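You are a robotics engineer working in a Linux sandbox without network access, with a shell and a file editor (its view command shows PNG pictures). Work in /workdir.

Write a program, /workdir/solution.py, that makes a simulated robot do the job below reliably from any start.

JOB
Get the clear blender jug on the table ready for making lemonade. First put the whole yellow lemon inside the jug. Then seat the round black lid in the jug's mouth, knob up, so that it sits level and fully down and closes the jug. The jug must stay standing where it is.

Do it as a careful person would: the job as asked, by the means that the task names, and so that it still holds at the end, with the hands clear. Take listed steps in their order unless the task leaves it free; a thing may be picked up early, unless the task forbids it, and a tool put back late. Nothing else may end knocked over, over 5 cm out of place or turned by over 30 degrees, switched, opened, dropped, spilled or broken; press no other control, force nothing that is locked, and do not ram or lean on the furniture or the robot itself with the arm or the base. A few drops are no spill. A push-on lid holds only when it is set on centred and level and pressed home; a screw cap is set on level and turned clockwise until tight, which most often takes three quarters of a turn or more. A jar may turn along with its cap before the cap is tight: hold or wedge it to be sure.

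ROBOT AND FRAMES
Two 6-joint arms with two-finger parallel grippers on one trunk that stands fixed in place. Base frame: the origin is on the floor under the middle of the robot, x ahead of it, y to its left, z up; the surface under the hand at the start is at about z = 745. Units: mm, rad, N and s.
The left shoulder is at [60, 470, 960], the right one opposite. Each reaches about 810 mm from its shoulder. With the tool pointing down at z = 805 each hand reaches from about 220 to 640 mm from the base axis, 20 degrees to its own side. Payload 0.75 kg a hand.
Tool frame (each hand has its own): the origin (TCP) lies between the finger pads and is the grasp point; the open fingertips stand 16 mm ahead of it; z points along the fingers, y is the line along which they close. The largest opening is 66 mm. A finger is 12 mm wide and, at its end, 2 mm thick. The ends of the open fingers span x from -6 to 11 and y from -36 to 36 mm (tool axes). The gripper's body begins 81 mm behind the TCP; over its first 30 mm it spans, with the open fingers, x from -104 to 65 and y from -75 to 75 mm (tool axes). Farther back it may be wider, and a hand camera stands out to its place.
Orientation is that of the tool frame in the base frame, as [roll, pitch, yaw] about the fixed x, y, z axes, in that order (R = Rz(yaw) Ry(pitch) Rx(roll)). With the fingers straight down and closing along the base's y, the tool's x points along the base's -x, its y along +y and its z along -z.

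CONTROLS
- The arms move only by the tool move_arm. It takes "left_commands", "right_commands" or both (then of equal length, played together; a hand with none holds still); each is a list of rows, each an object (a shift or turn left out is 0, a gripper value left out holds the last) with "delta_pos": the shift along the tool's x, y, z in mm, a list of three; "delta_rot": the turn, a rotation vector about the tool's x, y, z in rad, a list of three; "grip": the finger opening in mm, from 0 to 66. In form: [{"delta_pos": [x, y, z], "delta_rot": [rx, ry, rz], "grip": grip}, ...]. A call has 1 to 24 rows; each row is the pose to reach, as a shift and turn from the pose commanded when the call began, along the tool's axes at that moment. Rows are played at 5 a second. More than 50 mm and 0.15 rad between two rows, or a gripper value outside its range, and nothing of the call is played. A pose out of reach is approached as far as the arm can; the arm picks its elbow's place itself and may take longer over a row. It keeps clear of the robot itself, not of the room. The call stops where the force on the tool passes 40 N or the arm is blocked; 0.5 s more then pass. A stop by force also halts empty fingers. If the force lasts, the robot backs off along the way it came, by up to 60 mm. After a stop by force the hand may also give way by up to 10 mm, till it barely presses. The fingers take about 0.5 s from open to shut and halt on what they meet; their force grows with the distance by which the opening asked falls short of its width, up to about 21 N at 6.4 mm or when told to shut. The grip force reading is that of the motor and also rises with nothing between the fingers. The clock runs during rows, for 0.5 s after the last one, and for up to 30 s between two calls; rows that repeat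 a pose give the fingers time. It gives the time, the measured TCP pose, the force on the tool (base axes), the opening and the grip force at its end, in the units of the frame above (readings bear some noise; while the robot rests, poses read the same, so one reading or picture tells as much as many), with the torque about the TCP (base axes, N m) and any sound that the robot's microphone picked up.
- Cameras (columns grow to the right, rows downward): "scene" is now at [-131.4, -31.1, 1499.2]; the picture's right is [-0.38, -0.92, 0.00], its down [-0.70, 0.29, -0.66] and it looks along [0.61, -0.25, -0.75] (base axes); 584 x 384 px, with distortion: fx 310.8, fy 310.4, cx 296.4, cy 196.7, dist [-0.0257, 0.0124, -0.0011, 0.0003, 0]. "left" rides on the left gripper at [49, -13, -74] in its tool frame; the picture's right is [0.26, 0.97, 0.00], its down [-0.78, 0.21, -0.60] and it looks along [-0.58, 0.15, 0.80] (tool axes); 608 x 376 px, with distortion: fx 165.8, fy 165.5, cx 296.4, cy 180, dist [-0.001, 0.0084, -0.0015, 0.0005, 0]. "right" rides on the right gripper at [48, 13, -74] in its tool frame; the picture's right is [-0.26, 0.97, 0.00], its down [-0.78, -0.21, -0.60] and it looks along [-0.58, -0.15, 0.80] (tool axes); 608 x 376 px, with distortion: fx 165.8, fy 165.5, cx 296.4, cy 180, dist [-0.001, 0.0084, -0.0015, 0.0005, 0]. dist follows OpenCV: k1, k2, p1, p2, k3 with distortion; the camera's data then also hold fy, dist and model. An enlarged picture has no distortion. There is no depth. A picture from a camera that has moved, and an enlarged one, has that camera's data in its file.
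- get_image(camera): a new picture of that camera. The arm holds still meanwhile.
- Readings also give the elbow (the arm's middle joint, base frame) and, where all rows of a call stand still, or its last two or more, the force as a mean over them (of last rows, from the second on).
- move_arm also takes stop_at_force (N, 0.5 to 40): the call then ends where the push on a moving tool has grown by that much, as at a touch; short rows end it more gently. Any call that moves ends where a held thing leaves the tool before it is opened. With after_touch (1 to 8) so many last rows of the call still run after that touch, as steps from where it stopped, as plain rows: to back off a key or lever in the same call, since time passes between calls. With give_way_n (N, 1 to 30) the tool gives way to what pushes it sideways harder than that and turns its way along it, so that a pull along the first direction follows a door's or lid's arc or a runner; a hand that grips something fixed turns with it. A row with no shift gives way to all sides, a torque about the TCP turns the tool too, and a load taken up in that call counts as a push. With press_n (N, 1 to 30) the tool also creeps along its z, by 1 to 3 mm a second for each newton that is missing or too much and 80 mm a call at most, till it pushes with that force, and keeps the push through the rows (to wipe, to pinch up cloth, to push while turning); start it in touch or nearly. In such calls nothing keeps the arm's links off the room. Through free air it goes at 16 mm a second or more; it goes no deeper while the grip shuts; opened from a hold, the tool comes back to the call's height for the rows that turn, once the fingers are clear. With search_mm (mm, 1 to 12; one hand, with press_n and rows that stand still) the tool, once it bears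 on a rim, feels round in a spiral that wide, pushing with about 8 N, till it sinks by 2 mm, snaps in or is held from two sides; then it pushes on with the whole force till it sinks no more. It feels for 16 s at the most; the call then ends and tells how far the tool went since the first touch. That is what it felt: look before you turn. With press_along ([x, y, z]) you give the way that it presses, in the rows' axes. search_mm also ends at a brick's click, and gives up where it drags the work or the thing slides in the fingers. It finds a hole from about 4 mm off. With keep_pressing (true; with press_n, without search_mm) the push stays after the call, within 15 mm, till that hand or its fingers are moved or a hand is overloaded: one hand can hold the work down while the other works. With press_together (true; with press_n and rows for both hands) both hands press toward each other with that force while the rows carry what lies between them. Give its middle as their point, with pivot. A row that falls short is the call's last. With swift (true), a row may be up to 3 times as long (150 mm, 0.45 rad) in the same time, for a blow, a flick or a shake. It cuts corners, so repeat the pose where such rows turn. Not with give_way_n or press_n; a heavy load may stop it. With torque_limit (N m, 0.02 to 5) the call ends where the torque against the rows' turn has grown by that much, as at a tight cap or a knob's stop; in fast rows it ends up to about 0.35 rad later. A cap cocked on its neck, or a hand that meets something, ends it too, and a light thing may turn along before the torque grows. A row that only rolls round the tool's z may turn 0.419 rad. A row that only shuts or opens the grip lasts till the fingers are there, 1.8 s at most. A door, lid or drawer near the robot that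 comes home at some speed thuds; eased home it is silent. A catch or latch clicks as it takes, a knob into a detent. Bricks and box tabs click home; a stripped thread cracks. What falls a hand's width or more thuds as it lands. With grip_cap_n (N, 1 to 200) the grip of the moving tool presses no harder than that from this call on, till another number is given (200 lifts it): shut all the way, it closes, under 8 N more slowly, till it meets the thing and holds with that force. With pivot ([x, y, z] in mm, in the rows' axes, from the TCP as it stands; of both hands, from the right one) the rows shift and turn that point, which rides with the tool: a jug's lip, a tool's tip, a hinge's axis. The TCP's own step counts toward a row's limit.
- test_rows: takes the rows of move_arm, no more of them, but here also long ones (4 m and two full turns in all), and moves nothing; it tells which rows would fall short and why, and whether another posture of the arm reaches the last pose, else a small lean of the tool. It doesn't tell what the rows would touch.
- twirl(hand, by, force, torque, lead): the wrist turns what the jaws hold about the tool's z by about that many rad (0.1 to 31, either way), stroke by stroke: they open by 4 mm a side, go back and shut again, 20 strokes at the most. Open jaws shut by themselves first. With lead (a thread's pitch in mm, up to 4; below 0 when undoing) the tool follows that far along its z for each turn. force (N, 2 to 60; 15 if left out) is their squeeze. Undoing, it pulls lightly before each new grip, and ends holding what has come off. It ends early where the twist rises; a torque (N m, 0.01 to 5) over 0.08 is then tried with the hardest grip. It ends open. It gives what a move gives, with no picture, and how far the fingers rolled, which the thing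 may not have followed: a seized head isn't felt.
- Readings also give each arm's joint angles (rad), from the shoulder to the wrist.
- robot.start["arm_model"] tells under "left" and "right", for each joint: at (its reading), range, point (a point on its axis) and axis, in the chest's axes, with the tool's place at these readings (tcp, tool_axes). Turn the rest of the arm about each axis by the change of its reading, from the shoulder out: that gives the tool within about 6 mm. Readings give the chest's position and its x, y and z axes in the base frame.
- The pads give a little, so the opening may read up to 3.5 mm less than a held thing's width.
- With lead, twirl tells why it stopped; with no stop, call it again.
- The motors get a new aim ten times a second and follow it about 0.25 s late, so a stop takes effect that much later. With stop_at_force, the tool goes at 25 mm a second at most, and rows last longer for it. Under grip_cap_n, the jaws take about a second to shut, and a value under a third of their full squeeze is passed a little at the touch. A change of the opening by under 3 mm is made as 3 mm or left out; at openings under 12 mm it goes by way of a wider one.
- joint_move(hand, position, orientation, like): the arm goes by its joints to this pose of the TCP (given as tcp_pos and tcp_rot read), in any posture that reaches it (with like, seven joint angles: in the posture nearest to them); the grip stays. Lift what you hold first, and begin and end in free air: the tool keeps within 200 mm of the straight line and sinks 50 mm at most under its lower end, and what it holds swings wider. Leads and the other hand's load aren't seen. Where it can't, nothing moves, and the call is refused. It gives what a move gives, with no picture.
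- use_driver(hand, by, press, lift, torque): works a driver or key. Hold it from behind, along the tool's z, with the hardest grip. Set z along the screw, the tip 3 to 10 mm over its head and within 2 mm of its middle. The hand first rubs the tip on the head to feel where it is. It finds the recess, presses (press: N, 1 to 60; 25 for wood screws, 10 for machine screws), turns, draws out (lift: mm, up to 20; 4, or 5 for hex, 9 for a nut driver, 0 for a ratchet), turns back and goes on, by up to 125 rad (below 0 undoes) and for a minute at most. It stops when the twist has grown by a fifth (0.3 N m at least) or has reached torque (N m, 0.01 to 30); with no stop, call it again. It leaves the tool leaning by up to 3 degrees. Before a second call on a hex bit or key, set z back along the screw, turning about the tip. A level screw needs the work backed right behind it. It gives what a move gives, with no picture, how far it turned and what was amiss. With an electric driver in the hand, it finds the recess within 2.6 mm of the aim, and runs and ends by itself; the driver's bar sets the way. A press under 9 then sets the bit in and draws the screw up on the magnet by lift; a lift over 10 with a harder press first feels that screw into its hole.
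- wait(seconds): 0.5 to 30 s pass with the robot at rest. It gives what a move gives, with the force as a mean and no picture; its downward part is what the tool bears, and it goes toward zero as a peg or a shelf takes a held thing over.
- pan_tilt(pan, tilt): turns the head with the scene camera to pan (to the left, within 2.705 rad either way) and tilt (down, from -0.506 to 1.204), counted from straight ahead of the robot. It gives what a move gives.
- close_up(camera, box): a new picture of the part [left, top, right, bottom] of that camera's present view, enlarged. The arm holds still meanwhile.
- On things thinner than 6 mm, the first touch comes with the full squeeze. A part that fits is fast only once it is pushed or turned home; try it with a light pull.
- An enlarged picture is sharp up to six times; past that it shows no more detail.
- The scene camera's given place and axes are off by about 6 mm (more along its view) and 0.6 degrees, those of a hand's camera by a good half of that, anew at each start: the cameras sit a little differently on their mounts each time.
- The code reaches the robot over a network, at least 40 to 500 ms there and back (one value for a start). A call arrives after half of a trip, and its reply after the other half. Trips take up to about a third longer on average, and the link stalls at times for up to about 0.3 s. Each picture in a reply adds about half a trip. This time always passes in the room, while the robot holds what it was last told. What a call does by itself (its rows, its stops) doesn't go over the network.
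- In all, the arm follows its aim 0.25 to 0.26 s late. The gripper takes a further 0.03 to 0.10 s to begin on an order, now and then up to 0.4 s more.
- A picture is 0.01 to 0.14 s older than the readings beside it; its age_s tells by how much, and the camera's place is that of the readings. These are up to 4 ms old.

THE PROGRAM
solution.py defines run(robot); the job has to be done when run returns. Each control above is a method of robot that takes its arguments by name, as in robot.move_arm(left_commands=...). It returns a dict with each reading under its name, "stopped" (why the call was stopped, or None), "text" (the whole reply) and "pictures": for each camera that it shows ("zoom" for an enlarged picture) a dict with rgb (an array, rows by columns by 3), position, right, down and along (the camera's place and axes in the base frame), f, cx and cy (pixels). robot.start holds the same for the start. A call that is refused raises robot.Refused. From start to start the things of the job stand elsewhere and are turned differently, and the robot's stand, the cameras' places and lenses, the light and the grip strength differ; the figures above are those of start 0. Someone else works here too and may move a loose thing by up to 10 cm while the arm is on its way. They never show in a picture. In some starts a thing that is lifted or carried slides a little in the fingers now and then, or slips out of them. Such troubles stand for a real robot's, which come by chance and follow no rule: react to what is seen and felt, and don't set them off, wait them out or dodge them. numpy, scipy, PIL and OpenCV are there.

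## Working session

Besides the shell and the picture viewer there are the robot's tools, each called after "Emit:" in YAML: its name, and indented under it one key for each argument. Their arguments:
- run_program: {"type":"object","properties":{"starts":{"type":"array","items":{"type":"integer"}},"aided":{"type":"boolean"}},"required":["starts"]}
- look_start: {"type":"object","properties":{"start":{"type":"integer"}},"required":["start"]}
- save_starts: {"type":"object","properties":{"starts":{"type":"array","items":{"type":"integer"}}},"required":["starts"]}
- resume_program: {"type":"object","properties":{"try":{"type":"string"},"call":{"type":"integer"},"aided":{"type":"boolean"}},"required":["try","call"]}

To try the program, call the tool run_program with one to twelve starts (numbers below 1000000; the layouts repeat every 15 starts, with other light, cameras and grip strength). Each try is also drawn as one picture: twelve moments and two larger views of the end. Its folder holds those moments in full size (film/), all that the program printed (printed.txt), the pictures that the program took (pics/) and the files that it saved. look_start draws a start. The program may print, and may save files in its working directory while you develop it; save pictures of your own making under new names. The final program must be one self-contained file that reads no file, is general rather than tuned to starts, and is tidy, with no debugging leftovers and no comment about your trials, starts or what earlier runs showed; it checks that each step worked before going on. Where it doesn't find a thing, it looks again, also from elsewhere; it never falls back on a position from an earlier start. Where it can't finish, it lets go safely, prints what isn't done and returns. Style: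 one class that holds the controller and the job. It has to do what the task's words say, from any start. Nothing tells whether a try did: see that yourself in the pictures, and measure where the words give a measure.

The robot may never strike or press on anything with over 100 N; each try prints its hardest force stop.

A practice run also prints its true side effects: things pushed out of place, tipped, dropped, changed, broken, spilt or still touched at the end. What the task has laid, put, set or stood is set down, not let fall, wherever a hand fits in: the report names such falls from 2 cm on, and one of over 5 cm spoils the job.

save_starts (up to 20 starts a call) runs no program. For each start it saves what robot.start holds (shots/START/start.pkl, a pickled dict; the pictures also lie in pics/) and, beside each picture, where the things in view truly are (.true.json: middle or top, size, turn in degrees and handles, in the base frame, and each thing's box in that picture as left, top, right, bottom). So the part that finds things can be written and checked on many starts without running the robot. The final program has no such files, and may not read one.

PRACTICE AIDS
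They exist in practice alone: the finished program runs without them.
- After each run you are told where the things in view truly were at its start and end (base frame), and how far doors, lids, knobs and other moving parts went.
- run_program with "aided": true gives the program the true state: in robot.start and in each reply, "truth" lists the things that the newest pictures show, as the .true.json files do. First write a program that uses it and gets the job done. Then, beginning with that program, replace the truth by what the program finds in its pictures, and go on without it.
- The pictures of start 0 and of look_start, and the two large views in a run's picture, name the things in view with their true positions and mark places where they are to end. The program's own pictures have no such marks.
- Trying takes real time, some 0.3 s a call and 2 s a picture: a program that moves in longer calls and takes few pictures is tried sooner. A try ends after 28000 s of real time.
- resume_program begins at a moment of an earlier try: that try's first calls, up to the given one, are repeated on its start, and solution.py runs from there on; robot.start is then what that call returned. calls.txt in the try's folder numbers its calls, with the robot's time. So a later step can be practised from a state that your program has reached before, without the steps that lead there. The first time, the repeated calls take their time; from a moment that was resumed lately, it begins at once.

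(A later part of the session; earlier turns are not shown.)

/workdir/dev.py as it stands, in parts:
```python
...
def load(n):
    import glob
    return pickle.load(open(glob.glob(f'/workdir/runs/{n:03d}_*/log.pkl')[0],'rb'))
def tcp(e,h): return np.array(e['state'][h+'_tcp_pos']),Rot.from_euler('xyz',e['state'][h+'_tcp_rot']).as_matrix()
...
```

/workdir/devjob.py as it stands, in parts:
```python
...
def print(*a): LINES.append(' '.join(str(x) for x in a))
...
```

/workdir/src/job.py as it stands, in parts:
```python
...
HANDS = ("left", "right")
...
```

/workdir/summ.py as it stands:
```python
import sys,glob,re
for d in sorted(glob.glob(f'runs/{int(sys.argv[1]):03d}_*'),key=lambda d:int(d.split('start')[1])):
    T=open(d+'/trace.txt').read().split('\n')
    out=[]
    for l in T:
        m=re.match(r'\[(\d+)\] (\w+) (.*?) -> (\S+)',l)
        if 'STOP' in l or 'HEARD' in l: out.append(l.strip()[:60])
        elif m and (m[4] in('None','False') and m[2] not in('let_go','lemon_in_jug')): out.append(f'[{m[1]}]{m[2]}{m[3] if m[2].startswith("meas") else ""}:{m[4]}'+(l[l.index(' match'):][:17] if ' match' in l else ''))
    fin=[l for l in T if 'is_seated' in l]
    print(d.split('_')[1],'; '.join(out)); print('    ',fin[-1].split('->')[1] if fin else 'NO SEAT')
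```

Emit:
run_program:
  starts: [3,4,5,6,7,8,9,10,11,12,13,14]
  aided: true

```text
start 3: the program ran to its end; ended at 116 s after 127 calls; force stops 0; side effects: none; picture: runs/009_start3/film.png
truly, at the start (base frame, mm): lemon middle [410.0, 17.0, 773.0], turned -175.0 degrees; blender jug middle [293.0, -174.0, 848.0], turned 70.0 degrees; blender lid middle [582.0, -181.0, 764.0], turned 141.0 degrees; empty cherry can middle [380.0, 400.0, 806.0], turned -40.0 degrees; label maker q key middle [352.0, 325.0, 774.0], slid to -0.0 (shut 0.0, open 2.0); label maker a key middle [332.0, 315.0, 774.0], slid to -0.0 (shut 0.0, open 2.0); label maker w key middle [352.0, 305.0, 774.0], slid to -0.0 (shut 0.0, open 2.0); label maker s key middle [332.0, 295.0, 774.0], slid to -0.0 (shut 0.0, open 2.0); label maker e key middle [352.0, 285.0, 774.0], slid to -0.0 (shut 0.0, open 2.0); label maker z key middle [312.0, 295.0, 774.0], slid to -0.0 (shut 0.0, open 2.0); label maker clear key middle [288.0, 305.0, 774.0], slid to -0.0 (shut 0.0, open 2.0); label maker d key middle [332.0, 275.0, 774.0], slid to -0.0 (shut 0.0, open 2.0); label maker r key middle [352.0, 265.0, 774.0], slid to -0.0 (shut 0.0, open 2.0); label maker x key middle [312.0, 275.0, 774.0], slid to -0.0 (shut 0.0, open 2.0); label maker f key middle [332.0, 255.0, 774.0], slid to -0.0 (shut 0.0, open 2.0); label maker t key middle [352.0, 245.0, 774.0], slid to -0.0 (shut 0.0, open 2.0)
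truly, at the end (base frame, mm): lemon middle [295.0, -223.0, 802.0], turned -172.0 degrees; blender jug middle [293.0, -175.0, 848.0], turned 70.0 degrees; blender lid middle [286.0, -196.0, 957.0], turned 159.0 degrees; empty cherry can middle [380.0, 400.0, 806.0], turned -40.0 degrees; label maker q key middle [352.0, 325.0, 774.0], slid to -0.0 (shut 0.0, open 2.0); label maker a key middle [332.0, 315.0, 774.0], slid to -0.0 (shut 0.0, open 2.0); label maker w key middle [352.0, 305.0, 774.0], slid to -0.0 (shut 0.0, open 2.0); label maker clear key middle [288.0, 305.0, 774.0], slid to -0.0 (shut 0.0, open 2.0); label maker s key middle [332.0, 295.0, 774.0], slid to -0.0 (shut 0.0, open 2.0); label maker z key middle [312.0, 295.0, 774.0], slid to -0.0 (shut 0.0, open 2.0); label maker e key middle [352.0, 285.0, 774.0], slid to -0.0 (shut 0.0, open 2.0); label maker d key middle [332.0, 275.0, 774.0], slid to -0.0 (shut 0.0, open 2.0); label maker x key middle [312.0, 275.0, 774.0], slid to -0.0 (shut 0.0, open 2.0); label maker r key middle [352.0, 265.0, 774.0], slid to -0.0 (shut 0.0, open 2.0); label maker f key middle [332.0, 255.0, 774.0], slid to -0.0 (shut 0.0, open 2.0); label maker c key middle [312.0, 255.0, 774.0], slid to -0.0 (shut 0.0, open 2.0)
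truly, parts that move: label maker q key slides from 0 (shut) to 2 (open) mm: -0 at the start, -0 to -0 on the way, -0 at the end; label maker a key slides from 0 (shut) to 2 (open) mm: -0 at the start, -0 to -0 on the way, -0 at the end; label maker w key slides from 0 (shut) to 2 (open) mm: -0 at the start, -0 to -0 on the way, -0 at the end; label maker s key slides from 0 (shut) to 2 (open) mm: -0 at the start, -0 to -0 on the way, -0 at the end; label maker e key slides from 0 (shut) to 2 (open) mm: -0 at the start, -0 to -0 on the way, -0 at the end; label maker z key slides from 0 (shut) to 2 (open) mm: -0 at the start, -0 to -0 on the way, -0 at the end; label maker clear key slides from 0 (shut) to 2 (open) mm: -0 at the start, -0 to -0 on the way, -0 at the end; label maker d key slides from 0 (shut) to 2 (open) mm: -0 at the start, -0 to -0 on the way, -0 at the end

start 4: the program ran to its end; ended at 152 s after 134 calls; force stops 0; side effects: none; picture: runs/009_start4/film.png
truly, at the start (base frame, mm): lemon middle [304.0, 70.0, 773.0], turned 144.0 degrees; blender jug middle [359.0, -132.0, 848.0], turned -81.0 degrees; blender lid middle [562.0, -172.0, 764.0], turned -102.0 degrees; empty cherry can middle [430.0, 450.0, 806.0], turned -40.0 degrees; label maker clear key middle [338.0, 355.0, 774.0], slid to -0.0 (shut 0.0, open 2.0); label maker a key middle [382.0, 365.0, 774.0], slid to -0.0 (shut 0.0, open 2.0); label maker q key middle [402.0, 375.0, 774.0], slid to -0.0 (shut 0.0, open 2.0); label maker z key middle [362.0, 345.0, 774.0], slid to -0.0 (shut 0.0, open 2.0); label maker s key middle [382.0, 345.0, 774.0], slid to -0.0 (shut 0.0, open 2.0); label maker w key middle [402.0, 355.0, 774.0], slid to -0.0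 (shut 0.0, open 2.0); label maker x key middle [362.0, 325.0, 774.0], slid to -0.0 (shut 0.0, open 2.0); label maker d key middle [382.0, 325.0, 774.0], slid to -0.0 (shut 0.0, open 2.0); label maker e key middle [402.0, 335.0, 774.0], slid to -0.0 (shut 0.0, open 2.0); label maker c key middle [362.0, 305.0, 774.0], slid to -0.0 (shut 0.0, open 2.0); label maker f key middle [382.0, 305.0, 774.0], slid to -0.0 (shut 0.0, open 2.0); label maker r key middle [402.0, 315.0, 774.0], slid to -0.0 (shut 0.0, open 2.0)
truly, at the end (base frame, mm): lemon middle [331.0, -98.0, 802.0], turned 56.0 degrees; blender jug middle [359.0, -132.0, 848.0], turned -81.0 degrees; blender lid middle [354.0, -106.0, 957.0], turned -83.0 degrees; empty cherry can middle [430.0, 450.0, 806.0], turned -40.0 degrees; label maker clear key middle [338.0, 355.0, 774.0], slid to -0.0 (shut 0.0, open 2.0); label maker a key middle [382.0, 365.0, 774.0], slid to -0.0 (shut 0.0, open 2.0); label maker q key middle [402.0, 375.0, 774.0], slid to -0.0 (shut 0.0, open 2.0); label maker z key middle [362.0, 345.0, 774.0], slid to -0.0 (shut 0.0, open 2.0); label maker s key middle [382.0, 345.0, 774.0], slid to -0.0 (shut 0.0, open 2.0); label maker w key middle [402.0, 355.0, 774.0], slid to -0.0 (shut 0.0, open 2.0); label maker x key middle [362.0, 325.0, 774.0], slid to -0.0 (shut 0.0, open 2.0); label maker d key middle [382.0, 325.0, 774.0], slid to -0.0 (shut 0.0, open 2.0); label maker e key middle [402.0, 335.0, 774.0], slid to -0.0 (shut 0.0, open 2.0); label maker c key middle [362.0, 305.0, 774.0], slid to -0.0 (shut 0.0, open 2.0); label maker r key middle [402.0, 315.0, 774.0], slid to -0.0 (shut 0.0, open 2.0); label maker f key middle [382.0, 305.0, 774.0], slid to -0.0 (shut 0.0,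 open 2.0)
truly, parts that move: label maker clear key slides from 0 (shut) to 2 (open) mm: -0 at the start, -0 to -0 on the way, -0 at the end; label maker a key slides from 0 (shut) to 2 (open) mm: -0 at the start, -0 to -0 on the way, -0 at the end; label maker q key slides from 0 (shut) to 2 (open) mm: -0 at the start, -0 to -0 on the way, -0 at the end; label maker z key slides from 0 (shut) to 2 (open) mm: -0 at the start, -0 to -0 on the way, -0 at the end; label maker s key slides from 0 (shut) to 2 (open) mm: -0 at the start, -0 to -0 on the way, -0 at the end; label maker w key slides from 0 (shut) to 2 (open) mm: -0 at the start, -0 to -0 on the way, -0 at the end; label maker x key slides from 0 (shut) to 2 (open) mm: -0 at the start, -0 to -0 on the way, -0 at the end; label maker d key slides from 0 (shut) to 2 (open) mm: -0 at the start, -0 to -0 on the way, -0 at the end

start 5: the program ran to its end; ended at 225 s after 168 calls; force stops 0; side effects: none; picture: runs/009_start5/film.png
truly, at the start (base frame, mm): lemon middle [357.0, 100.0, 773.0], turned -106.0 degrees; blender jug middle [330.0, -135.0, 848.0], turned -80.0 degrees; blender lid middle [625.0, -67.0, 764.0], turned -15.0 degrees; label maker print key middle [338.0, 215.0, 774.0], slid to -0.0 (shut 0.0, open 2.0); label maker l key middle [382.0, 205.0, 774.0], slid to -0.0 (shut 0.0, open 2.0); label maker m key middle [362.0, 225.0, 774.0], slid to -0.0 (shut 0.0, open 2.0); label maker p key middle [402.0, 195.0, 774.0], slid to -0.0 (shut 0.0, open 2.0); label maker k key middle [382.0, 225.0, 774.0], slid to -0.0 (shut 0.0, open 2.0); label maker o key middle [402.0, 215.0, 774.0], slid to -0.0 (shut 0.0, open 2.0); label maker n key middle [362.0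, 245.0, 774.0], slid to -0.0 (shut 0.0, open 2.0); label maker j key middle [382.0, 245.0, 774.0], slid to -0.0 (shut 0.0, open 2.0); label maker i key middle [402.0, 235.0, 774.0], slid to -0.0 (shut 0.0, open 2.0); label maker b key middle [362.0, 265.0, 774.0], slid to -0.0 (shut 0.0, open 2.0); label maker h key middle [382.0, 265.0, 774.0], slid to -0.0 (shut 0.0, open 2.0); label maker space key middle [338.0, 285.0, 774.0], slid to -0.0 (shut 0.0, open 2.0); label maker u key middle [402.0, 255.0, 774.0], slid to -0.0 (shut 0.0, open 2.0)
truly, at the end (base frame, mm): lemon middle [310.0, -130.0, 803.0], turned 128.0 degrees; blender jug middle [330.0, -135.0, 848.0], turned -80.0 degrees; blender lid middle [328.0, -108.0, 957.0], turned 6.0 degrees; empty cherry can middle [430.0, 450.0, 806.0], turned -40.0 degrees; label maker clear key middle [338.0, 355.0, 774.0], slid to -0.0 (shut 0.0, open 2.0); label maker a key middle [382.0, 365.0, 774.0], slid to -0.0 (shut 0.0, open 2.0); label maker q key middle [402.0, 375.0, 774.0], slid to -0.0 (shut 0.0, open 2.0); label maker z key middle [362.0, 345.0, 774.0], slid to -0.0 (shut 0.0, open 2.0); label maker s key middle [382.0, 345.0, 774.0], slid to -0.0 (shut 0.0, open 2.0); label maker w key middle [402.0, 355.0, 774.0], slid to -0.0 (shut 0.0, open 2.0); label maker x key middle [362.0, 325.0, 774.0], slid to -0.0 (shut 0.0, open 2.0); label maker d key middle [382.0, 325.0, 774.0], slid to -0.0 (shut 0.0, open 2.0); label maker e key middle [402.0, 335.0, 774.0], slid to -0.0 (shut 0.0, open 2.0); label maker c key middle [362.0, 305.0, 774.0], slid to -0.0 (shut 0.0, open 2.0); label maker r key middle [402.0, 315.0, 774.0], slid to -0.0 (shut 0.0, open 2.0); label maker f key middle [382.0, 305.0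, 774.0], slid to -0.0 (shut 0.0, open 2.0)
truly, parts that move: label maker print key slides from 0 (shut) to 2 (open) mm: -0 at the start, -0 to -0 on the way, -0 at the end; label maker l key slides from 0 (shut) to 2 (open) mm: -0 at the start, -0 to -0 on the way, -0 at the end; label maker m key slides from 0 (shut) to 2 (open) mm: -0 at the start, -0 to -0 on the way, -0 at the end; label maker p key slides from 0 (shut) to 2 (open) mm: -0 at the start, -0 to -0 on the way, -0 at the end; label maker k key slides from 0 (shut) to 2 (open) mm: -0 at the start, -0 to -0 on the way, -0 at the end; label maker o key slides from 0 (shut) to 2 (open) mm: -0 at the start, -0 to -0 on the way, -0 at the end; label maker n key slides from 0 (shut) to 2 (open) mm: -0 at the start, -0 to -0 on the way, -0 at the end; label maker j key slides from 0 (shut) to 2 (open) mm: -0 at the start, -0 to -0 on the way, -0 at the end

start 6: the program ran to its end; ended at 252 s after 188 calls; force stops 0; side effects: crisper lemon broken; picture: runs/009_start6/film.png
truly, at the start (base frame, mm): lemon middle [318.0, 13.0, 773.0], turned 10.0 degrees; blender jug middle [361.0, -139.0, 848.0], turned -163.0 degrees; blender lid middle [693.0, -185.0, 764.0], turned -16.0 degrees; empty cherry can middle [430.0, 450.0, 806.0], turned -40.0 degrees; label maker clear key middle [338.0, 355.0, 774.0], slid to -0.0 (shut 0.0, open 2.0); label maker a key middle [382.0, 365.0, 774.0], slid to -0.0 (shut 0.0, open 2.0); label maker q key middle [402.0, 375.0, 774.0], slid to -0.0 (shut 0.0, open 2.0); label maker z key middle [362.0, 345.0, 774.0], slid to -0.0 (shut 0.0, open 2.0); label maker s key middle [382.0, 345.0, 774.0], slid to -0.0 (shut 0.0, open 2.0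); label maker w key middle [402.0, 355.0, 774.0], slid to -0.0 (shut 0.0, open 2.0); label maker x key middle [362.0, 325.0, 774.0], slid to -0.0 (shut 0.0, open 2.0); label maker d key middle [382.0, 325.0, 774.0], slid to -0.0 (shut 0.0, open 2.0); label maker e key middle [402.0, 335.0, 774.0], slid to -0.0 (shut 0.0, open 2.0); label maker c key middle [362.0, 305.0, 774.0], slid to -0.0 (shut 0.0, open 2.0); label maker f key middle [382.0, 305.0, 774.0], slid to -0.0 (shut 0.0, open 2.0); label maker r key middle [402.0, 315.0, 774.0], slid to -0.0 (shut 0.0, open 2.0)
truly, at the end (base frame, mm): lemon middle [407.0, -148.0, 801.0], turned 75.0 degrees; blender jug middle [361.0, -139.0, 848.0], turned -163.0 degrees; blender lid middle [385.0, -130.0, 957.0], turned 3.0 degrees; empty cherry can middle [430.0, 450.0, 806.0], turned -40.0 degrees; label maker clear key middle [338.0, 355.0, 774.0], slid to -0.0 (shut 0.0, open 2.0); label maker a key middle [382.0, 365.0, 774.0], slid to -0.0 (shut 0.0, open 2.0); label maker q key middle [402.0, 375.0, 774.0], slid to -0.0 (shut 0.0, open 2.0); label maker z key middle [362.0, 345.0, 774.0], slid to -0.0 (shut 0.0, open 2.0); label maker s key middle [382.0, 345.0, 774.0], slid to -0.0 (shut 0.0, open 2.0); label maker w key middle [402.0, 355.0, 774.0], slid to -0.0 (shut 0.0, open 2.0); label maker x key middle [362.0, 325.0, 774.0], slid to -0.0 (shut 0.0, open 2.0); label maker d key middle [382.0, 325.0, 774.0], slid to -0.0 (shut 0.0, open 2.0); label maker e key middle [402.0, 335.0, 774.0], slid to -0.0 (shut 0.0, open 2.0); label maker c key middle [362.0, 305.0, 774.0], slid to -0.0 (shut 0.0, open 2.0); label maker r key middle [402.0, 315.0, 774.0], slid to -0.0 (shut 0.0, open 2.0); label maker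 f key middle [382.0, 305.0, 774.0], slid to -0.0 (shut 0.0, open 2.0)
truly, parts that move: label maker clear key slides from 0 (shut) to 2 (open) mm: -0 at the start, -0 to -0 on the way, -0 at the end; label maker a key slides from 0 (shut) to 2 (open) mm: -0 at the start, -0 to -0 on the way, -0 at the end; label maker q key slides from 0 (shut) to 2 (open) mm: -0 at the start, -0 to -0 on the way, -0 at the end; label maker z key slides from 0 (shut) to 2 (open) mm: -0 at the start, -0 to -0 on the way, -0 at the end; label maker s key slides from 0 (shut) to 2 (open) mm: -0 at the start, -0 to -0 on the way, -0 at the end; label maker w key slides from 0 (shut) to 2 (open) mm: -0 at the start, -0 to -0 on the way, -0 at the end; label maker x key slides from 0 (shut) to 2 (open) mm: -0 at the start, -0 to -0 on the way, -0 at the end; label maker d key slides from 0 (shut) to 2 (open) mm: -0 at the start, -0 to -0 on the way, -0 at the end

start 7: the program ran to its end; ended at 342 s after 294 calls; force stops 1, the hardest at 40 N; side effects: none; picture: runs/009_start7/film.png
truly, at the start (base frame, mm): lemon middle [420.0, 0.0, 773.0], turned 168.0 degrees; blender jug middle [284.0, -156.0, 848.0], turned 93.0 degrees; blender lid middle [671.0, -189.0, 764.0], turned 86.0 degrees; empty cherry can middle [380.0, 400.0, 806.0], turned -40.0 degrees; label maker q key middle [352.0, 325.0, 774.0], slid to -0.0 (shut 0.0, open 2.0); label maker a key middle [332.0, 315.0, 774.0], slid to -0.0 (shut 0.0, open 2.0); label maker clear key middle [288.0, 305.0, 774.0], slid to -0.0 (shut 0.0, open 2.0); label maker w key middle [352.0, 305.0, 774.0], slid to -0.0 (shut 0.0, open 2.0); label maker z key middle [312.0, 295.0, 774.0], slid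 to -0.0 (shut 0.0, open 2.0); label maker s key middle [332.0, 295.0, 774.0], slid to -0.0 (shut 0.0, open 2.0); label maker e key middle [352.0, 285.0, 774.0], slid to -0.0 (shut 0.0, open 2.0); label maker x key middle [312.0, 275.0, 774.0], slid to -0.0 (shut 0.0, open 2.0); label maker d key middle [332.0, 275.0, 774.0], slid to -0.0 (shut 0.0, open 2.0); label maker r key middle [352.0, 265.0, 774.0], slid to -0.0 (shut 0.0, open 2.0); label maker c key middle [312.0, 255.0, 774.0], slid to -0.0 (shut 0.0, open 2.0); label maker f key middle [332.0, 255.0, 774.0], slid to -0.0 (shut 0.0, open 2.0)
truly, at the end (base frame, mm): lemon middle [303.0, -200.0, 802.0], turned -151.0 degrees; blender jug middle [285.0, -156.0, 848.0], turned 94.0 degrees; blender lid middle [285.0, -179.0, 957.0], turned 113.0 degrees; empty cherry can middle [380.0, 400.0, 806.0], turned -40.0 degrees; label maker a key middle [332.0, 315.0, 774.0], slid to -0.0 (shut 0.0, open 2.0); label maker w key middle [352.0, 305.0, 774.0], slid to -0.0 (shut 0.0, open 2.0); label maker clear key middle [288.0, 305.0, 774.0], slid to -0.0 (shut 0.0, open 2.0); label maker s key middle [332.0, 295.0, 774.0], slid to -0.0 (shut 0.0, open 2.0); label maker z key middle [312.0, 295.0, 774.0], slid to -0.0 (shut 0.0, open 2.0); label maker d key middle [332.0, 275.0, 774.0], slid to -0.0 (shut 0.0, open 2.0); label maker x key middle [312.0, 275.0, 774.0], slid to -0.0 (shut 0.0, open 2.0); label maker f key middle [332.0, 255.0, 774.0], slid to -0.0 (shut 0.0, open 2.0); label maker c key middle [312.0, 255.0, 774.0], slid to -0.0 (shut 0.0, open 2.0); label maker v key middle [312.0, 235.0, 774.0], slid to -0.0 (shut 0.0, open 2.0); label maker space key middle [288.0, 235.0, 774.0], slid to -0.0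 (shut 0.0, open 2.0); label maker middle [338.0, 235.0, 776.0], turned -90.0 degrees
truly, parts that move: label maker q key slides from 0 (shut) to 2 (open) mm: -0 at the start, -0 to -0 on the way, -0 at the end; label maker a key slides from 0 (shut) to 2 (open) mm: -0 at the start, -0 to -0 on the way, -0 at the end; label maker clear key slides from 0 (shut) to 2 (open) mm: -0 at the start, -0 to -0 on the way, -0 at the end; label maker w key slides from 0 (shut) to 2 (open) mm: -0 at the start, -0 to -0 on the way, -0 at the end; label maker z key slides from 0 (shut) to 2 (open) mm: -0 at the start, -0 to -0 on the way, -0 at the end; label maker s key slides from 0 (shut) to 2 (open) mm: -0 at the start, -0 to -0 on the way, -0 at the end; label maker e key slides from 0 (shut) to 2 (open) mm: -0 at the start, -0 to -0 on the way, -0 at the end; label maker x key slides from 0 (shut) to 2 (open) mm: -0 at the start, -0 to -0 on the way, -0 at the end

start 8: the program ran to its end; ended at 122 s after 122 calls; force stops 0; side effects: none; picture: runs/009_start8/film.png
truly, at the start (base frame, mm): lemon middle [384.0, -17.0, 773.0], turned -4.0 degrees; blender jug middle [298.0, -208.0, 848.0], turned 155.0 degrees; blender lid middle [654.0, -193.0, 764.0], turned -52.0 degrees; empty cherry can middle [380.0, 400.0, 806.0], turned -40.0 degrees; label maker q key middle [352.0, 325.0, 774.0], slid to -0.0 (shut 0.0, open 2.0); label maker a key middle [332.0, 315.0, 774.0], slid to -0.0 (shut 0.0, open 2.0); label maker clear key middle [288.0, 305.0, 774.0], slid to -0.0 (shut 0.0, open 2.0); label maker w key middle [352.0, 305.0, 774.0], slid to -0.0 (shut 0.0, open 2.0); label maker z key middle [312.0, 295.0, 774.0], slid to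 -0.0 (shut 0.0, open 2.0); label maker s key middle [332.0, 295.0, 774.0], slid to -0.0 (shut 0.0, open 2.0); label maker e key middle [352.0, 285.0, 774.0], slid to -0.0 (shut 0.0, open 2.0); label maker x key middle [312.0, 275.0, 774.0], slid to -0.0 (shut 0.0, open 2.0); label maker d key middle [332.0, 275.0, 774.0], slid to -0.0 (shut 0.0, open 2.0)
truly, at the end (base frame, mm): lemon middle [296.0, -210.0, 803.0], turned 61.0 degrees; blender jug middle [298.0, -207.0, 848.0], turned 155.0 degrees; blender lid middle [320.0, -216.0, 957.0], turned -34.0 degrees; empty cherry can middle [380.0, 400.0, 806.0], turned -40.0 degrees; label maker q key middle [352.0, 325.0, 774.0], slid to -0.0 (shut 0.0, open 2.0); label maker a key middle [332.0, 315.0, 774.0], slid to -0.0 (shut 0.0, open 2.0); label maker w key middle [352.0, 305.0, 774.0], slid to -0.0 (shut 0.0, open 2.0); label maker clear key middle [288.0, 305.0, 774.0], slid to -0.0 (shut 0.0, open 2.0); label maker s key middle [332.0, 295.0, 774.0], slid to -0.0 (shut 0.0, open 2.0); label maker z key middle [312.0, 295.0, 774.0], slid to -0.0 (shut 0.0, open 2.0); label maker e key middle [352.0, 285.0, 774.0], slid to -0.0 (shut 0.0, open 2.0); label maker d key middle [332.0, 275.0, 774.0], slid to -0.0 (shut 0.0, open 2.0); label maker x key middle [312.0, 275.0, 774.0], slid to -0.0 (shut 0.0, open 2.0); label maker r key middle [352.0, 265.0, 774.0], slid to -0.0 (shut 0.0, open 2.0); label maker f key middle [332.0, 255.0, 774.0], slid to -0.0 (shut 0.0, open 2.0); label maker c key middle [312.0, 255.0, 774.0], slid to -0.0 (shut 0.0, open 2.0)
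truly, parts that move: label maker q key slides from 0 (shut) to 2 (open) mm: -0 at the start, -0 to -0 on the way, -0 at the end; label maker a key slides from 0 (shut) to 2 (open) mm: -0 at the start, -0 to -0 on the way, -0 at the end; label maker clear key slides from 0 (shut) to 2 (open) mm: -0 at the start, -0 to -0 on the way, -0 at the end; label maker w key slides from 0 (shut) to 2 (open) mm: -0 at the start, -0 to -0 on the way, -0 at the end; label maker z key slides from 0 (shut) to 2 (open) mm: -0 at the start, -0 to -0 on the way, -0 at the end; label maker s key slides from 0 (shut) to 2 (open) mm: -0 at the start, -0 to -0 on the way, -0 at the end; label maker e key slides from 0 (shut) to 2 (open) mm: -0 at the start, -0 to -0 on the way, -0 at the end; label maker x key slides from 0 (shut) to 2 (open) mm: -0 at the start, -0 to -0 on the way, -0 at the end

start 9: the program ran to its end; ended at 265 s after 187 calls; force stops 0; side effects: none; picture: runs/009_start9/film.png
truly, at the start (base frame, mm): lemon middle [524.0, 163.0, 773.0], turned -90.0 degrees; blender jug middle [359.0, -20.0, 848.0], turned 169.0 degrees; blender lid middle [552.0, -197.0, 764.0], turned -63.0 degrees
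truly, at the end (base frame, mm): lemon middle [411.0, -31.0, 801.0], turned -118.0 degrees; blender jug middle [360.0, -21.0, 848.0], turned 169.0 degrees; blender lid middle [384.0, -24.0, 957.0], turned -38.0 degrees
truly, parts that move: label maker print key slides from 0 (shut) to 2 (open) mm: -0 at the start, -0 to -0 on the way, -0 at the end; label maker l key slides from 0 (shut) to 2 (open) mm: -0 at the start, -0 to -0 on the way, -0 at the end; label maker p key slides from 0 (shut) to 2 (open) mm: -0 at the start, -0 to -0 on the way, -0 at the end; label maker m key slides from 0 (shut) to 2 (open) mm: -0 at the start, -0 to -0 on the way, -0 at the end; label maker o key slides from 0 (shut) to 2 (open) mm: -0 at the start, -0 to -0 on the way, -0 at the end; label maker k key slides from 0 (shut) to 2 (open) mm: -0 at the start, -0 to -0 on the way, -0 at the end; label maker n key slides from 0 (shut) to 2 (open) mm: -0 at the start, -0 to -0 on the way, -0 at the end; label maker i key slides from 0 (shut) to 2 (open) mm: -0 at the start, -0 to -0 on the way, -0 at the end

start 10: the program crashed; ended at 291 s after 249 calls; force stops 1, the hardest at 40 N; side effects: none; picture: runs/009_start10/film.png
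truly, at the start (base frame, mm): lemon middle [576.0, 69.0, 773.0], turned -39.0 degrees; blender jug middle [380.0, -25.0, 848.0], turned 77.0 degrees; blender lid middle [615.0, -138.0, 764.0], turned -167.0 degrees
truly, at the end (base frame, mm): lemon middle [577.0, 68.0, 773.0], turned -40.0 degrees; blender jug middle [380.0, -25.0, 848.0], turned 77.0 degrees; blender lid middle [615.0, -138.0, 764.0], turned -167.0 degrees; label maker p key middle [634.0, 207.0, 774.0], slid to -0.0 (shut 0.0, open 2.0); label maker l key middle [627.0, 229.0, 774.0], slid to -0.0 (shut 0.0, open 2.0); label maker o key middle [648.0, 221.0, 774.0], slid to -0.0 (shut 0.0, open 2.0); label maker k key middle [641.0, 243.0, 774.0], slid to -0.0 (shut 0.0, open 2.0); label maker m key middle [627.0, 257.0, 774.0], slid to -0.0 (shut 0.0, open 2.0); label maker print key middle [603.0, 267.0, 774.0], slid to -0.0 (shut 0.0, open 2.0); label maker i key middle [663.0, 236.0, 774.0], slid to -0.0 (shut 0.0, open 2.0); label maker j key middle [655.0, 257.0, 774.0], slid to -0.0 (shut 0.0, open 2.0); label maker n key middle [641.0, 271.0, 774.0], slid to -0.0 (shut 0.0, open 2.0); label maker u key middle [677.0, 250.0, 774.0], slid to -0.0 (shut 0.0, open 2.0); label maker h key middle [670.0, 271.0, 774.0], slid to -0.0 (shut 0.0, open 2.0); label maker b key middle [655.0, 285.0, 774.0], slid to -0.0 (shut 0.0, open 2.0); label maker y key middle [691.0, 264.0, 774.0], slid to -0.0 (shut 0.0, open 2.0)
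truly, parts that move: label maker p key slides from 0 (shut) to 2 (open) mm: -0 at the start, -0 to -0 on the way, -0 at the end; label maker l key slides from 0 (shut) to 2 (open) mm: -0 at the start, -0 to -0 on the way, -0 at the end; label maker o key slides from 0 (shut) to 2 (open) mm: -0 at the start, -0 to -0 on the way, -0 at the end; label maker k key slides from 0 (shut) to 2 (open) mm: -0 at the start, -0 to -0 on the way, -0 at the end; label maker print key slides from 0 (shut) to 2 (open) mm: -0 at the start, -0 to -0 on the way, -0 at the end; label maker i key slides from 0 (shut) to 2 (open) mm: -0 at the start, -0 to -0 on the way, -0 at the end; label maker u key slides from 0 (shut) to 2 (open) mm: -0 at the start, -0 to -0 on the way, -0 at the end; label maker space key slides from 0 (shut) to 2 (open) mm: -0 at the start, -0 to -0 on the way, -0 at the end
Traceback (most recent call last):
  File "solution.py", line 3, in run
    def run(robot): wrap(robot,body)
                    ~~~~^^^^^^^^^^^^
  File "/workdir/devjob.py", line 59, in wrap
    try: body(LemonadeJob(r),r)
         ~~~~^^^^^^^^^^^^^^^^^^
  File "solution.py", line 5, in body
    c.put_lemon_in()
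    ~~~~~~~~~~~~~~^^
  File "/workdir/src/job.py", line 804, in put_lemon_in
    raise RuntimeError("the lemon could not be brought into the jug")
RuntimeError: the lemon could not be brought into the jug

start 11: the program ran to its end; ended at 183 s after 144 calls; force stops 0; side effects: crisper lemon broken; picture: runs/009_start11/film.png
truly, at the start (base frame, mm): lemon middle [366.0, 43.0, 773.0], turned 119.0 degrees; blender jug middle [370.0, -115.0, 848.0], turned -169.0 degrees; blender lid middle [602.0, -99.0, 764.0], turned -43.0 degrees; empty cherry can middle [430.0, 450.0, 806.0], turned -40.0 degrees; label maker clear key middle [338.0, 355.0, 774.0], slid to -0.0 (shut 0.0, open 2.0); label maker a key middle [382.0, 365.0, 774.0], slid to -0.0 (shut 0.0, open 2.0); label maker q key middle [402.0, 375.0, 774.0], slid to -0.0 (shut 0.0, open 2.0); label maker z key middle [362.0, 345.0, 774.0], slid to -0.0 (shut 0.0, open 2.0); label maker s key middle [382.0, 345.0, 774.0], slid to -0.0 (shut 0.0, open 2.0); label maker w key middle [402.0, 355.0, 774.0], slid to -0.0 (shut 0.0, open 2.0); label maker x key middle [362.0, 325.0, 774.0], slid to -0.0 (shut 0.0, open 2.0); label maker d key middle [382.0, 325.0, 774.0], slid to -0.0 (shut 0.0, open 2.0); label maker e key middle [402.0, 335.0, 774.0], slid to -0.0 (shut 0.0, open 2.0); label maker c key middle [362.0, 305.0, 774.0], slid to -0.0 (shut 0.0, open 2.0); label maker f key middle [382.0, 305.0, 774.0], slid to -0.0 (shut 0.0, open 2.0); label maker r key middle [402.0, 315.0, 774.0], slid to -0.0 (shut 0.0, open 2.0)
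truly, at the end (base frame, mm): lemon middle [377.0, -91.0, 801.0], turned 27.0 degrees; blender jug middle [370.0, -115.0, 848.0], turned -169.0 degrees; blender lid middle [395.0, -107.0, 957.0], turned -38.0 degrees; empty cherry can middle [430.0, 450.0, 806.0], turned -40.0 degrees; label maker clear key middle [338.0, 355.0, 774.0], slid to -0.0 (shut 0.0, open 2.0); label maker a key middle [382.0, 365.0, 774.0], slid to -0.0 (shut 0.0, open 2.0); label maker q key middle [402.0, 375.0, 774.0], slid to -0.0 (shut 0.0, open 2.0); label maker z key middle [362.0, 345.0, 774.0], slid to -0.0 (shut 0.0, open 2.0); label maker s key middle [382.0, 345.0, 774.0], slid to -0.0 (shut 0.0, open 2.0); label maker w key middle [402.0, 355.0, 774.0], slid to -0.0 (shut 0.0, open 2.0); label maker x key middle [362.0, 325.0, 774.0], slid to -0.0 (shut 0.0, open 2.0); label maker e key middle [402.0, 335.0, 774.0], slid to -0.0 (shut 0.0, open 2.0); label maker d key middle [382.0, 325.0, 774.0], slid to -0.0 (shut 0.0, open 2.0); label maker c key middle [362.0, 305.0, 774.0], slid to -0.0 (shut 0.0, open 2.0); label maker r key middle [402.0, 315.0, 774.0], slid to -0.0 (shut 0.0, open 2.0); label maker f key middle [382.0, 305.0, 774.0], slid to -0.0 (shut 0.0, open 2.0)
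truly, parts that move: label maker clear key slides from 0 (shut) to 2 (open) mm: -0 at the start, -0 to -0 on the way, -0 at the end; label maker a key slides from 0 (shut) to 2 (open) mm: -0 at the start, -0 to -0 on the way, -0 at the end; label maker q key slides from 0 (shut) to 2 (open) mm: -0 at the start, -0 to -0 on the way, -0 at the end; label maker z key slides from 0 (shut) to 2 (open) mm: -0 at the start, -0 to -0 on the way, -0 at the end; label maker s key slides from 0 (shut) to 2 (open) mm: -0 at the start, -0 to -0 on the way, -0 at the end; label maker w key slides from 0 (shut) to 2 (open) mm: -0 at the start, -0 to -0 on the way, -0 at the end; label maker x key slides from 0 (shut) to 2 (open) mm: -0 at the start, -0 to -0 on the way, -0 at the end; label maker d key slides from 0 (shut) to 2 (open) mm: -0 at the start, -0 to -0 on the way, -0 at the end

start 12: the program crashed; ended at 213 s after 186 calls; force stops 8, the hardest at 40 N; side effects: none; picture: runs/009_start12/film.png
truly, at the start (base frame, mm): lemon middle [532.0, 117.0, 773.0], turned 65.0 degrees; blender jug middle [341.0, -24.0, 848.0], turned 44.0 degrees; blender lid middle [648.0, -183.0, 764.0], turned 20.0 degrees
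truly, at the end (base frame, mm): lemon middle [532.0, 117.0, 773.0], turned 65.0 degrees; blender jug middle [341.0, -24.0, 848.0], turned 44.0 degrees; blender lid middle [648.0, -183.0, 764.0], turned 20.0 degrees; label maker print key middle [603.0, 267.0, 774.0], slid to -0.0 (shut 0.0, open 2.0); label maker space key middle [653.0, 316.0, 774.0], slid to -0.0 (shut 0.0, open 2.0); label maker middle [688.0, 281.0, 776.0], turned -135.0 degrees; label maker clear key middle [702.0, 366.0, 774.0], slid to -0.0 (shut 0.0, open 2.0)
truly, parts that move: label maker p key slides from 0 (shut) to 2 (open) mm: -0 at the start, -0 to -0 on the way, -0 at the end; label maker l key slides from 0 (shut) to 2 (open) mm: -0 at the start, -0 to -0 on the way, -0 at the end; label maker print key slides from 0 (shut) to 2 (open) mm: -0 at the start, -0 to -0 on the way, -0 at the end; label maker m key slides from 0 (shut) to 2 (open) mm: -0 at the start, -0 to -0 on the way, -0 at the end; label maker o key slides from 0 (shut) to 2 (open) mm: -0 at the start, -0 to -0 on the way, -0 at the end; label maker k key slides from 0 (shut) to 2 (open) mm: -0 at the start, -0 to -0 on the way, -0 at the end; label maker n key slides from 0 (shut) to 2 (open) mm: -0 at the start, -0 to -0 on the way, -0 at the end; label maker i key slides from 0 (shut) to 2 (open) mm: -0 at the start, -0 to -0 on the way, -0 at the end
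Traceback (most recent call last):
  File "solution.py", line 3, in run
    def run(robot): wrap(robot,body)
                    ~~~~^^^^^^^^^^^^
  File "/workdir/devjob.py", line 59, in wrap
    try: body(LemonadeJob(r),r)
         ~~~~^^^^^^^^^^^^^^^^^^
  File "solution.py", line 5, in body
    c.put_lemon_in()
    ~~~~~~~~~~~~~~^^
  File "/workdir/src/job.py", line 804, in put_lemon_in
    raise RuntimeError("the lemon could not be brought into the jug")
RuntimeError: the lemon could not be brought into the jug

start 13: the program ran to its end; ended at 153 s after 141 calls; force stops 0; side effects: none; picture: runs/009_start13/film.png
truly, at the start (base frame, mm): lemon middle [368.0, -12.0, 773.0], turned 46.0 degrees; blender jug middle [373.0, -171.0, 848.0], turned -15.0 degrees; blender lid middle [658.0, -159.0, 764.0], turned 82.0 degrees; empty cherry can middle [430.0, 450.0, 806.0], turned -40.0 degrees; label maker clear key middle [338.0, 355.0, 774.0], slid to -0.0 (shut 0.0, open 2.0); label maker a key middle [382.0, 365.0, 774.0], slid to -0.0 (shut 0.0, open 2.0); label maker q key middle [402.0, 375.0, 774.0], slid to -0.0 (shut 0.0, open 2.0); label maker z key middle [362.0, 345.0, 774.0], slid to -0.0 (shut 0.0, open 2.0); label maker s key middle [382.0, 345.0, 774.0], slid to -0.0 (shut 0.0, open 2.0); label maker w key middle [402.0, 355.0, 774.0], slid to -0.0 (shut 0.0, open 2.0); label maker x key middle [362.0, 325.0, 774.0], slid to -0.0 (shut 0.0, open 2.0); label maker d key middle [382.0, 325.0, 774.0], slid to -0.0 (shut 0.0, open 2.0); label maker e key middle [402.0, 335.0, 774.0], slid to -0.0 (shut 0.0, open 2.0); label maker c key middle [362.0, 305.0, 774.0], slid to -0.0 (shut 0.0, open 2.0); label maker f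 key middle [382.0, 305.0, 774.0], slid to -0.0 (shut 0.0, open 2.0); label maker r key middle [402.0, 315.0, 774.0], slid to -0.0 (shut 0.0, open 2.0)
truly, at the end (base frame, mm): lemon middle [346.0, -143.0, 803.0], turned 20.0 degrees; blender jug middle [371.0, -171.0, 848.0], turned -18.0 degrees; blender lid middle [347.0, -161.0, 957.0], turned 94.0 degrees; empty cherry can middle [430.0, 450.0, 806.0], turned -40.0 degrees; label maker clear key middle [338.0, 355.0, 774.0], slid to -0.0 (shut 0.0, open 2.0); label maker a key middle [382.0, 365.0, 774.0], slid to -0.0 (shut 0.0, open 2.0); label maker q key middle [402.0, 375.0, 774.0], slid to -0.0 (shut 0.0, open 2.0); label maker z key middle [362.0, 345.0, 774.0], slid to -0.0 (shut 0.0, open 2.0); label maker s key middle [382.0, 345.0, 774.0], slid to -0.0 (shut 0.0, open 2.0); label maker w key middle [402.0, 355.0, 774.0], slid to -0.0 (shut 0.0, open 2.0); label maker x key middle [362.0, 325.0, 774.0], slid to -0.0 (shut 0.0, open 2.0); label maker e key middle [402.0, 335.0, 774.0], slid to -0.0 (shut 0.0, open 2.0); label maker d key middle [382.0, 325.0, 774.0], slid to -0.0 (shut 0.0, open 2.0); label maker c key middle [362.0, 305.0, 774.0], slid to -0.0 (shut 0.0, open 2.0); label maker r key middle [402.0, 315.0, 774.0], slid to -0.0 (shut 0.0, open 2.0); label maker f key middle [382.0, 305.0, 774.0], slid to -0.0 (shut 0.0, open 2.0)
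truly, parts that move: label maker clear key slides from 0 (shut) to 2 (open) mm: -0 at the start, -0 to -0 on the way, -0 at the end; label maker a key slides from 0 (shut) to 2 (open) mm: -0 at the start, -0 to -0 on the way, -0 at the end; label maker q key slides from 0 (shut) to 2 (open) mm: -0 at the start, -0 to -0 on the way, -0 at the end; label maker z key slides from 0 (shut) to 2 (open) mm: -0 at the start, -0 to -0 on the way, -0 at the end; label maker s key slides from 0 (shut) to 2 (open) mm: -0 at the start, -0 to -0 on the way, -0 at the end; label maker w key slides from 0 (shut) to 2 (open) mm: -0 at the start, -0 to -0 on the way, -0 at the end; label maker x key slides from 0 (shut) to 2 (open) mm: -0 at the start, -0 to -0 on the way, -0 at the end; label maker d key slides from 0 (shut) to 2 (open) mm: -0 at the start, -0 to -0 on the way, -0 at the end

start 14: the program ran to its end; ended at 496 s after 333 calls; force stops 6, the hardest at 40 N; side effects: none; picture: runs/009_start14/film.png
truly, at the start (base frame, mm): lemon middle [577.0, 55.0, 773.0], turned 66.0 degrees; blender jug middle [368.0, -55.0, 848.0], turned 121.0 degrees; blender lid middle [613.0, -235.0, 764.0], turned -81.0 degrees
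truly, at the end (base frame, mm): lemon middle [367.0, -98.0, 802.0], turned 135.0 degrees; blender jug middle [368.0, -55.0, 848.0], turned 121.0 degrees; blender lid middle [378.0, -76.0, 957.0], turned -59.0 degrees
truly, parts that move: label maker p key slides from 0 (shut) to 2 (open) mm: -0 at the start, -0 to -0 on the way, -0 at the end; label maker l key slides from 0 (shut) to 2 (open) mm: -0 at the start, -0 to -0 on the way, -0 at the end; label maker o key slides from 0 (shut) to 2 (open) mm: -0 at the start, -0 to -0 on the way, -0 at the end; label maker k key slides from 0 (shut) to 2 (open) mm: -0 at the start, -0 to -0 on the way, -0 at the end; label maker print key slides from 0 (shut) to 2 (open) mm: -0 at the start, -0 to -0 on the way, -0 at the end; label maker i key slides from 0 (shut) to 2 (open) mm: -0 at the start, -0 to -0 on the way, -0 at the end; label maker u key slides from 0 (shut) to 2 (open) mm: -0 at the start, -0 to -0 on the way, -0 at the end; label maker space key slides from 0 (shut) to 2 (open) mm: -0 at the start, -0 to -0 on the way, -0 at the end
```

```bash
cd /workdir; python summ.py 9
```

```text
start3 HEARD : thud; [61]measure_lid(scene):None match 0.16 0.11 
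      True REL [1.2 1.6 7. ] tilt 0 jug [ 284.8 -197.6] t0 seen [ 3.   1.5 -1.8] [-0.008  0.001 -0.   ]
start4 HEARD : thud; [66]measure_lid(scene):None match 0.20 0.31 
      True REL [-1.2  2.3  7. ] tilt 0 jug [ 355.2 -108.3] t0 seen [ 1.1  0.5 -0.4] [-0.015  0.004  0.   ]
start5 HEARD : thud; [63]measure_lid(scene):None match 0.19 0.22 ; [90]measure_lid(right):None match 0.08 0.06 ; [90]home_in:False; [90]pick_lid:False; [96]measure_lid(scene):None match 0.21 0.22 
      True REL [2.2 3.4 7. ] tilt 0 jug [ 325.8 -111.4] t0 seen [ 3.8  1.4 -1.1] [-0.01  -0.002 -0.   ]
start6 [64]measure_lid(scene):None match 0.39 0.38 ; [92]measure_lid(right):None match 0.07 0.12 ; [92]home_in:False; [92]pick_lid:False; [98]measure_lid(scene):None match 0.15 0.12 
      True REL [1. 2. 7.] tilt 0 jug [ 384. -132.] t0 seen [ 1.5  1.9 -0.8] [-0.009  0.003 -0.   ]
start7 [37]mouth_below:None match 0.31; [37]lower_lemon:False; STOP stopped in row 4 (left hand): the force on the tool pas; [77]lower_lemon:False; [120]mouth_below:None match 0.36; [120]lower_lemon:False; [167]mouth_below:None match 0.47; [167]lower_lemon:False; HEARD : thud; [224]measure_lid(scene):None match 0.46 0.42 
      True REL [-1.7  0.9  7. ] tilt 0 jug [ 286.7 -179.9] t0 seen [ 0.8  1.8 -0.8] [-0.008  0.004  0.   ]
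start8 HEARD : thud; [57]measure_lid(scene):None match 0.43 0.37 
      True REL [0.2 1.1 7. ] tilt 0 jug [ 319.8 -217.1] t0 seen [ 3.2  0.6 -3.5] [-0.015  0.008  0.   ]
start9 [20]measure_lemon(left):None match 0.54 TRUE ; [20]home_in:False; [20]pick_lemon:False; [39]measure_lemon(left):None match 0.53 TRUE ; [39]home_in:False; [39]pick_lemon:False; HEARD : thud; [109]measure_lid(scene):None match 0.45 0.48 
      True REL [0.4 1.6 7. ] tilt 0 jug [383.6 -25.6] t0 seen [ 1.9  1.  -1.1] [-0.01   0.001 -0.   ]
start10 [23]measure_lemon(left):None match 0.53 TRUE ; [23]home_in:False; [23]pick_lemon:False; [35]measure_lemon(scene):None match 0.47 0.21 ; [56]measure_lemon(left):None match 0.54 TRUE ; [56]home_in:False; [56]pick_lemon:False; [69]measure_lemon(scene):None match 0.52 0.22 ; [94]measure_lemon(left):None match 0.51 TRUE ; [94]home_in:False; [94]pick_lemon:False; [107]measure_lemon(scene):None match 0.52 0.22 ; [110]measure_lemon(scene):None match 0.51 0.26 ; [113]measure_lemon(scene):None match 0.46 0.34 ; STOP stopped in row 3 (left hand): the force on the tool pas; [154]lower_lemon:False; [170]measure_lemon(scene):None match 0.43 0.21 ; [173]measure_lemon(scene):None match 0.40 0.28 ; [176]measure_lemon(scene):None match 0.37 0.29 ; [193]measure_lemon(left):None match 0.49 TRUE ; [193]home_in:False; [193]pick_lemon:False; [207]measure_lemon(scene):None match 0.43 0.21 ; [210]measure_lemon(scene):None match 0.54 0.27 ; [213]measure_lemon(scene):None match 0.41 0.33 ; [223]measure_lemon(left):None match 0.51 TRUE ; [223]home_in:False; [223]pick_lemon:False; [237]measure_lemon(scene):None match 0.42 0.20 ; [247]measure_lemon(left):None match 0.50 TRUE ; [247]home_in:False; [247]pick_lemon:False
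     NO SEAT
start11 HEARD : thud; [58]measure_lid(scene):None match 0.13 0.36 
      True REL [1.4 3.4 7. ] tilt 0 jug [ 393.6 -110.4] t0 seen [ 2.7  2.5 -1.1] [-0.006  0.005 -0.   ]
start12 STOP stopped in row 3 (left hand): the force on the tool pas; [26]home_in:False; [26]pick_lemon:False; STOP stopped in row 2 (left hand): the force on the tool pas; [52]home_in:False; [52]pick_lemon:False; STOP stopped in row 4 (left hand): the force on the tool pas; [75]home_in:False; [75]pick_lemon:False; STOP stopped in row 3 (left hand): the force on the tool pas; [77]withdraw:False; STOP stopped in row 3 (left hand): the force on the tool pas; [102]home_in:False; [102]pick_lemon:False; STOP stopped in row 3 (left hand): the force on the tool pas; [132]home_in:False; [132]pick_lemon:False; [158]measure_lemon(left):None match 0.54 TRUE ; [158]home_in:False; [158]pick_lemon:False; STOP stopped in row 3 (left hand): the force on the tool pas; [160]withdraw:False; STOP stopped in row 3 (left hand): the force on the tool pas; [184]home_in:False; [184]pick_lemon:False
     NO SEAT
start13 HEARD : thud; [66]measure_lid(scene):None match 0.36 0.16 
      True REL [-1.2  2.6  7. ] tilt 0 jug [ 348.2 -163.6] t0 seen [ 2.1  1.8 -1. ] [-0.013  0.005 -0.   ]
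start14 STOP stopped in row 3 (left hand): the force on the tool pas; [46]withdraw:False; [46]pick_lemon:False; STOP stopped in row 3 (left hand): the force on the tool pas; [82]withdraw:False; [82]pick_lemon:False; STOP stopped in row 4 (left hand): the force on the tool pas; STOP stopped in row 3 (left hand): the force on the tool pas; [108]home_in:False; [108]pick_lemon:False; STOP stopped in row 3 (left hand): the force on the tool pas; [143]withdraw:False; [143]pick_lemon:False; STOP stopped in row 3 (left hand): the force on the tool pas; HEARD : thud; [202]measure_lid(scene):None match 0.42 0.41 ; [230]measure_lid(right):None match 0.07 0.10 ; [230]home_in:False; [230]pick_lid:False; [236]measure_lid(scene):None match 0.46 0.38 ; STOP stopped in row 11 (right hand): the held thing left the; [269]seat_lid:False; [275]is_seated:False
      True REL [-2.4 -0.4  7. ] tilt 0 jug [380.4 -75.6] t0 seen [ 0.6  0.2 -1.6] [-0.009 -0.003  0.   ]
```

```bash
cd /workdir; cat > u3.py <<'E'
import sys,glob,pickle; sys.path[:0]=['src']
from dev import sheet,tcp
from job import *
np.set_printoptions(suppress=True,linewidth=200,precision=1)
for d in sorted(glob.glob('runs/00[89]_*'),key=lambda d:int(d.split('start')[1])):
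    L=pickle.load(open(d+'/log.pkl','rb'))
    prev={h:66 for h in HANDS}; out=[]
    for e in L:
        for h in HANDS:
            o=e['state'][h+'_opening']
            if (o<62)!=(prev[h]<62):
                p,R=tcp(e,h); out.append(f"{h[0]}{e['n']} op{o} F{e['state'][h+'_finger_force']} z{p[2]:.0f} t{np.degrees(np.arccos(-R[2,2])):.0f}"+(' thud' if 'thud' in e.get('text','') else ''))
            prev[h]=o
    print(d[9:],' | '.join(out[:6]))
E
python u3.py; cat runs/009_start6/printed.txt | head; ls runs/009_start6
```

```text
start0 r35 op53.5 F20.4 z777 t15 | r45 op66.0 F0.0 z927 t0 thud | r123 op50.2 F20.8 z793 t5 | r150 op66.0 F0.0 z986 t6
start1 r44 op52.0 F29.6 z776 t2 | r54 op65.8 F0.2 z927 t0 thud | r131 op50.4 F30.3 z795 t4 | r154 op66.0 F0.1 z990 t7
start2 l35 op52.1 F27.5 z778 t3 | l45 op66.0 F0.1 z934 t20 thud | r90 op50.9 F28.6 z794 t17 | r114 op66.0 F0.0 z987 t17
start3 r37 op50.3 F28.3 z777 t15 | r48 op65.8 F0.1 z925 t0 thud | r92 op50.4 F33.2 z794 t9 | r120 op65.8 F0.2 z987 t10
start4 r42 op51.8 F32.5 z784 t11 | r53 op65.9 F0.0 z929 t0 thud | r100 op49.3 F33.1 z797 t7 | r127 op65.9 F0.1 z994 t8
start5 l39 op49.7 F23.2 z763 t3 | l50 op65.5 F0.2 z940 t31 thud | r130 op49.7 F22.7 z792 t48 | r161 op65.5 F0.0 z986 t49
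start6 r41 op45.9 F27.6 z769 t22 | r51 op65.9 F0.1 z927 t0 | r152 op49.4 F33.6 z789 t29 | r181 op65.9 F0.0 z983 t30
start7 l33 op52.5 F27.4 z774 t4 | l40 op65.5 F0.1 z779 t5 | l72 op52.5 F27.5 z774 t9 | l80 op65.9 F0.0 z774 t8 | l116 op52.5 F27.6 z775 t9 | l123 op65.9 F0.0 z774 t9
start8 r34 op52.7 F31.1 z779 t3 | r44 op65.5 F0.1 z928 t0 thud | r88 op49.5 F32.6 z797 t24 | r115 op66.1 F0.1 z990 t26
start9 l81 op51.5 F30.5 z780 t2 | l96 op65.5 F0.1 z959 t20 thud | r146 op50.4 F33.3 z797 t10 | r180 op65.9 F0.1 z990 t11
start10 l152 op51.3 F30.9 z773 t22 | l157 op66.0 F0.2 z770 t22
start11 r35 op46.5 F27.7 z782 t14 | r45 op66.0 F0.0 z930 t0 thud | r97 op50.5 F32.9 z797 t31 | r137 op65.4 F0.0 z989 t32
start12 
start13 r42 op50.8 F30.5 z783 t24 | r53 op65.6 F0.1 z965 t0 thud | r98 op49.2 F32.7 z804 t40 | r134 op66.0 F0.1 z996 t41
start14 l45 op51.1 F25.1 z789 t19 | l49 op66.0 F0.1 z786 t19 | l81 op51.0 F24.1 z783 t19 | l84 op66.0 F0.1 z809 t18 | l142 op51.3 F25.4 z780 t15 | l145 op66.0 F0.1 z798 t13
calls.txt
film
film.png
fits.pkl
log.pkl
pics
printed.txt
solution.py
trace.txt
```

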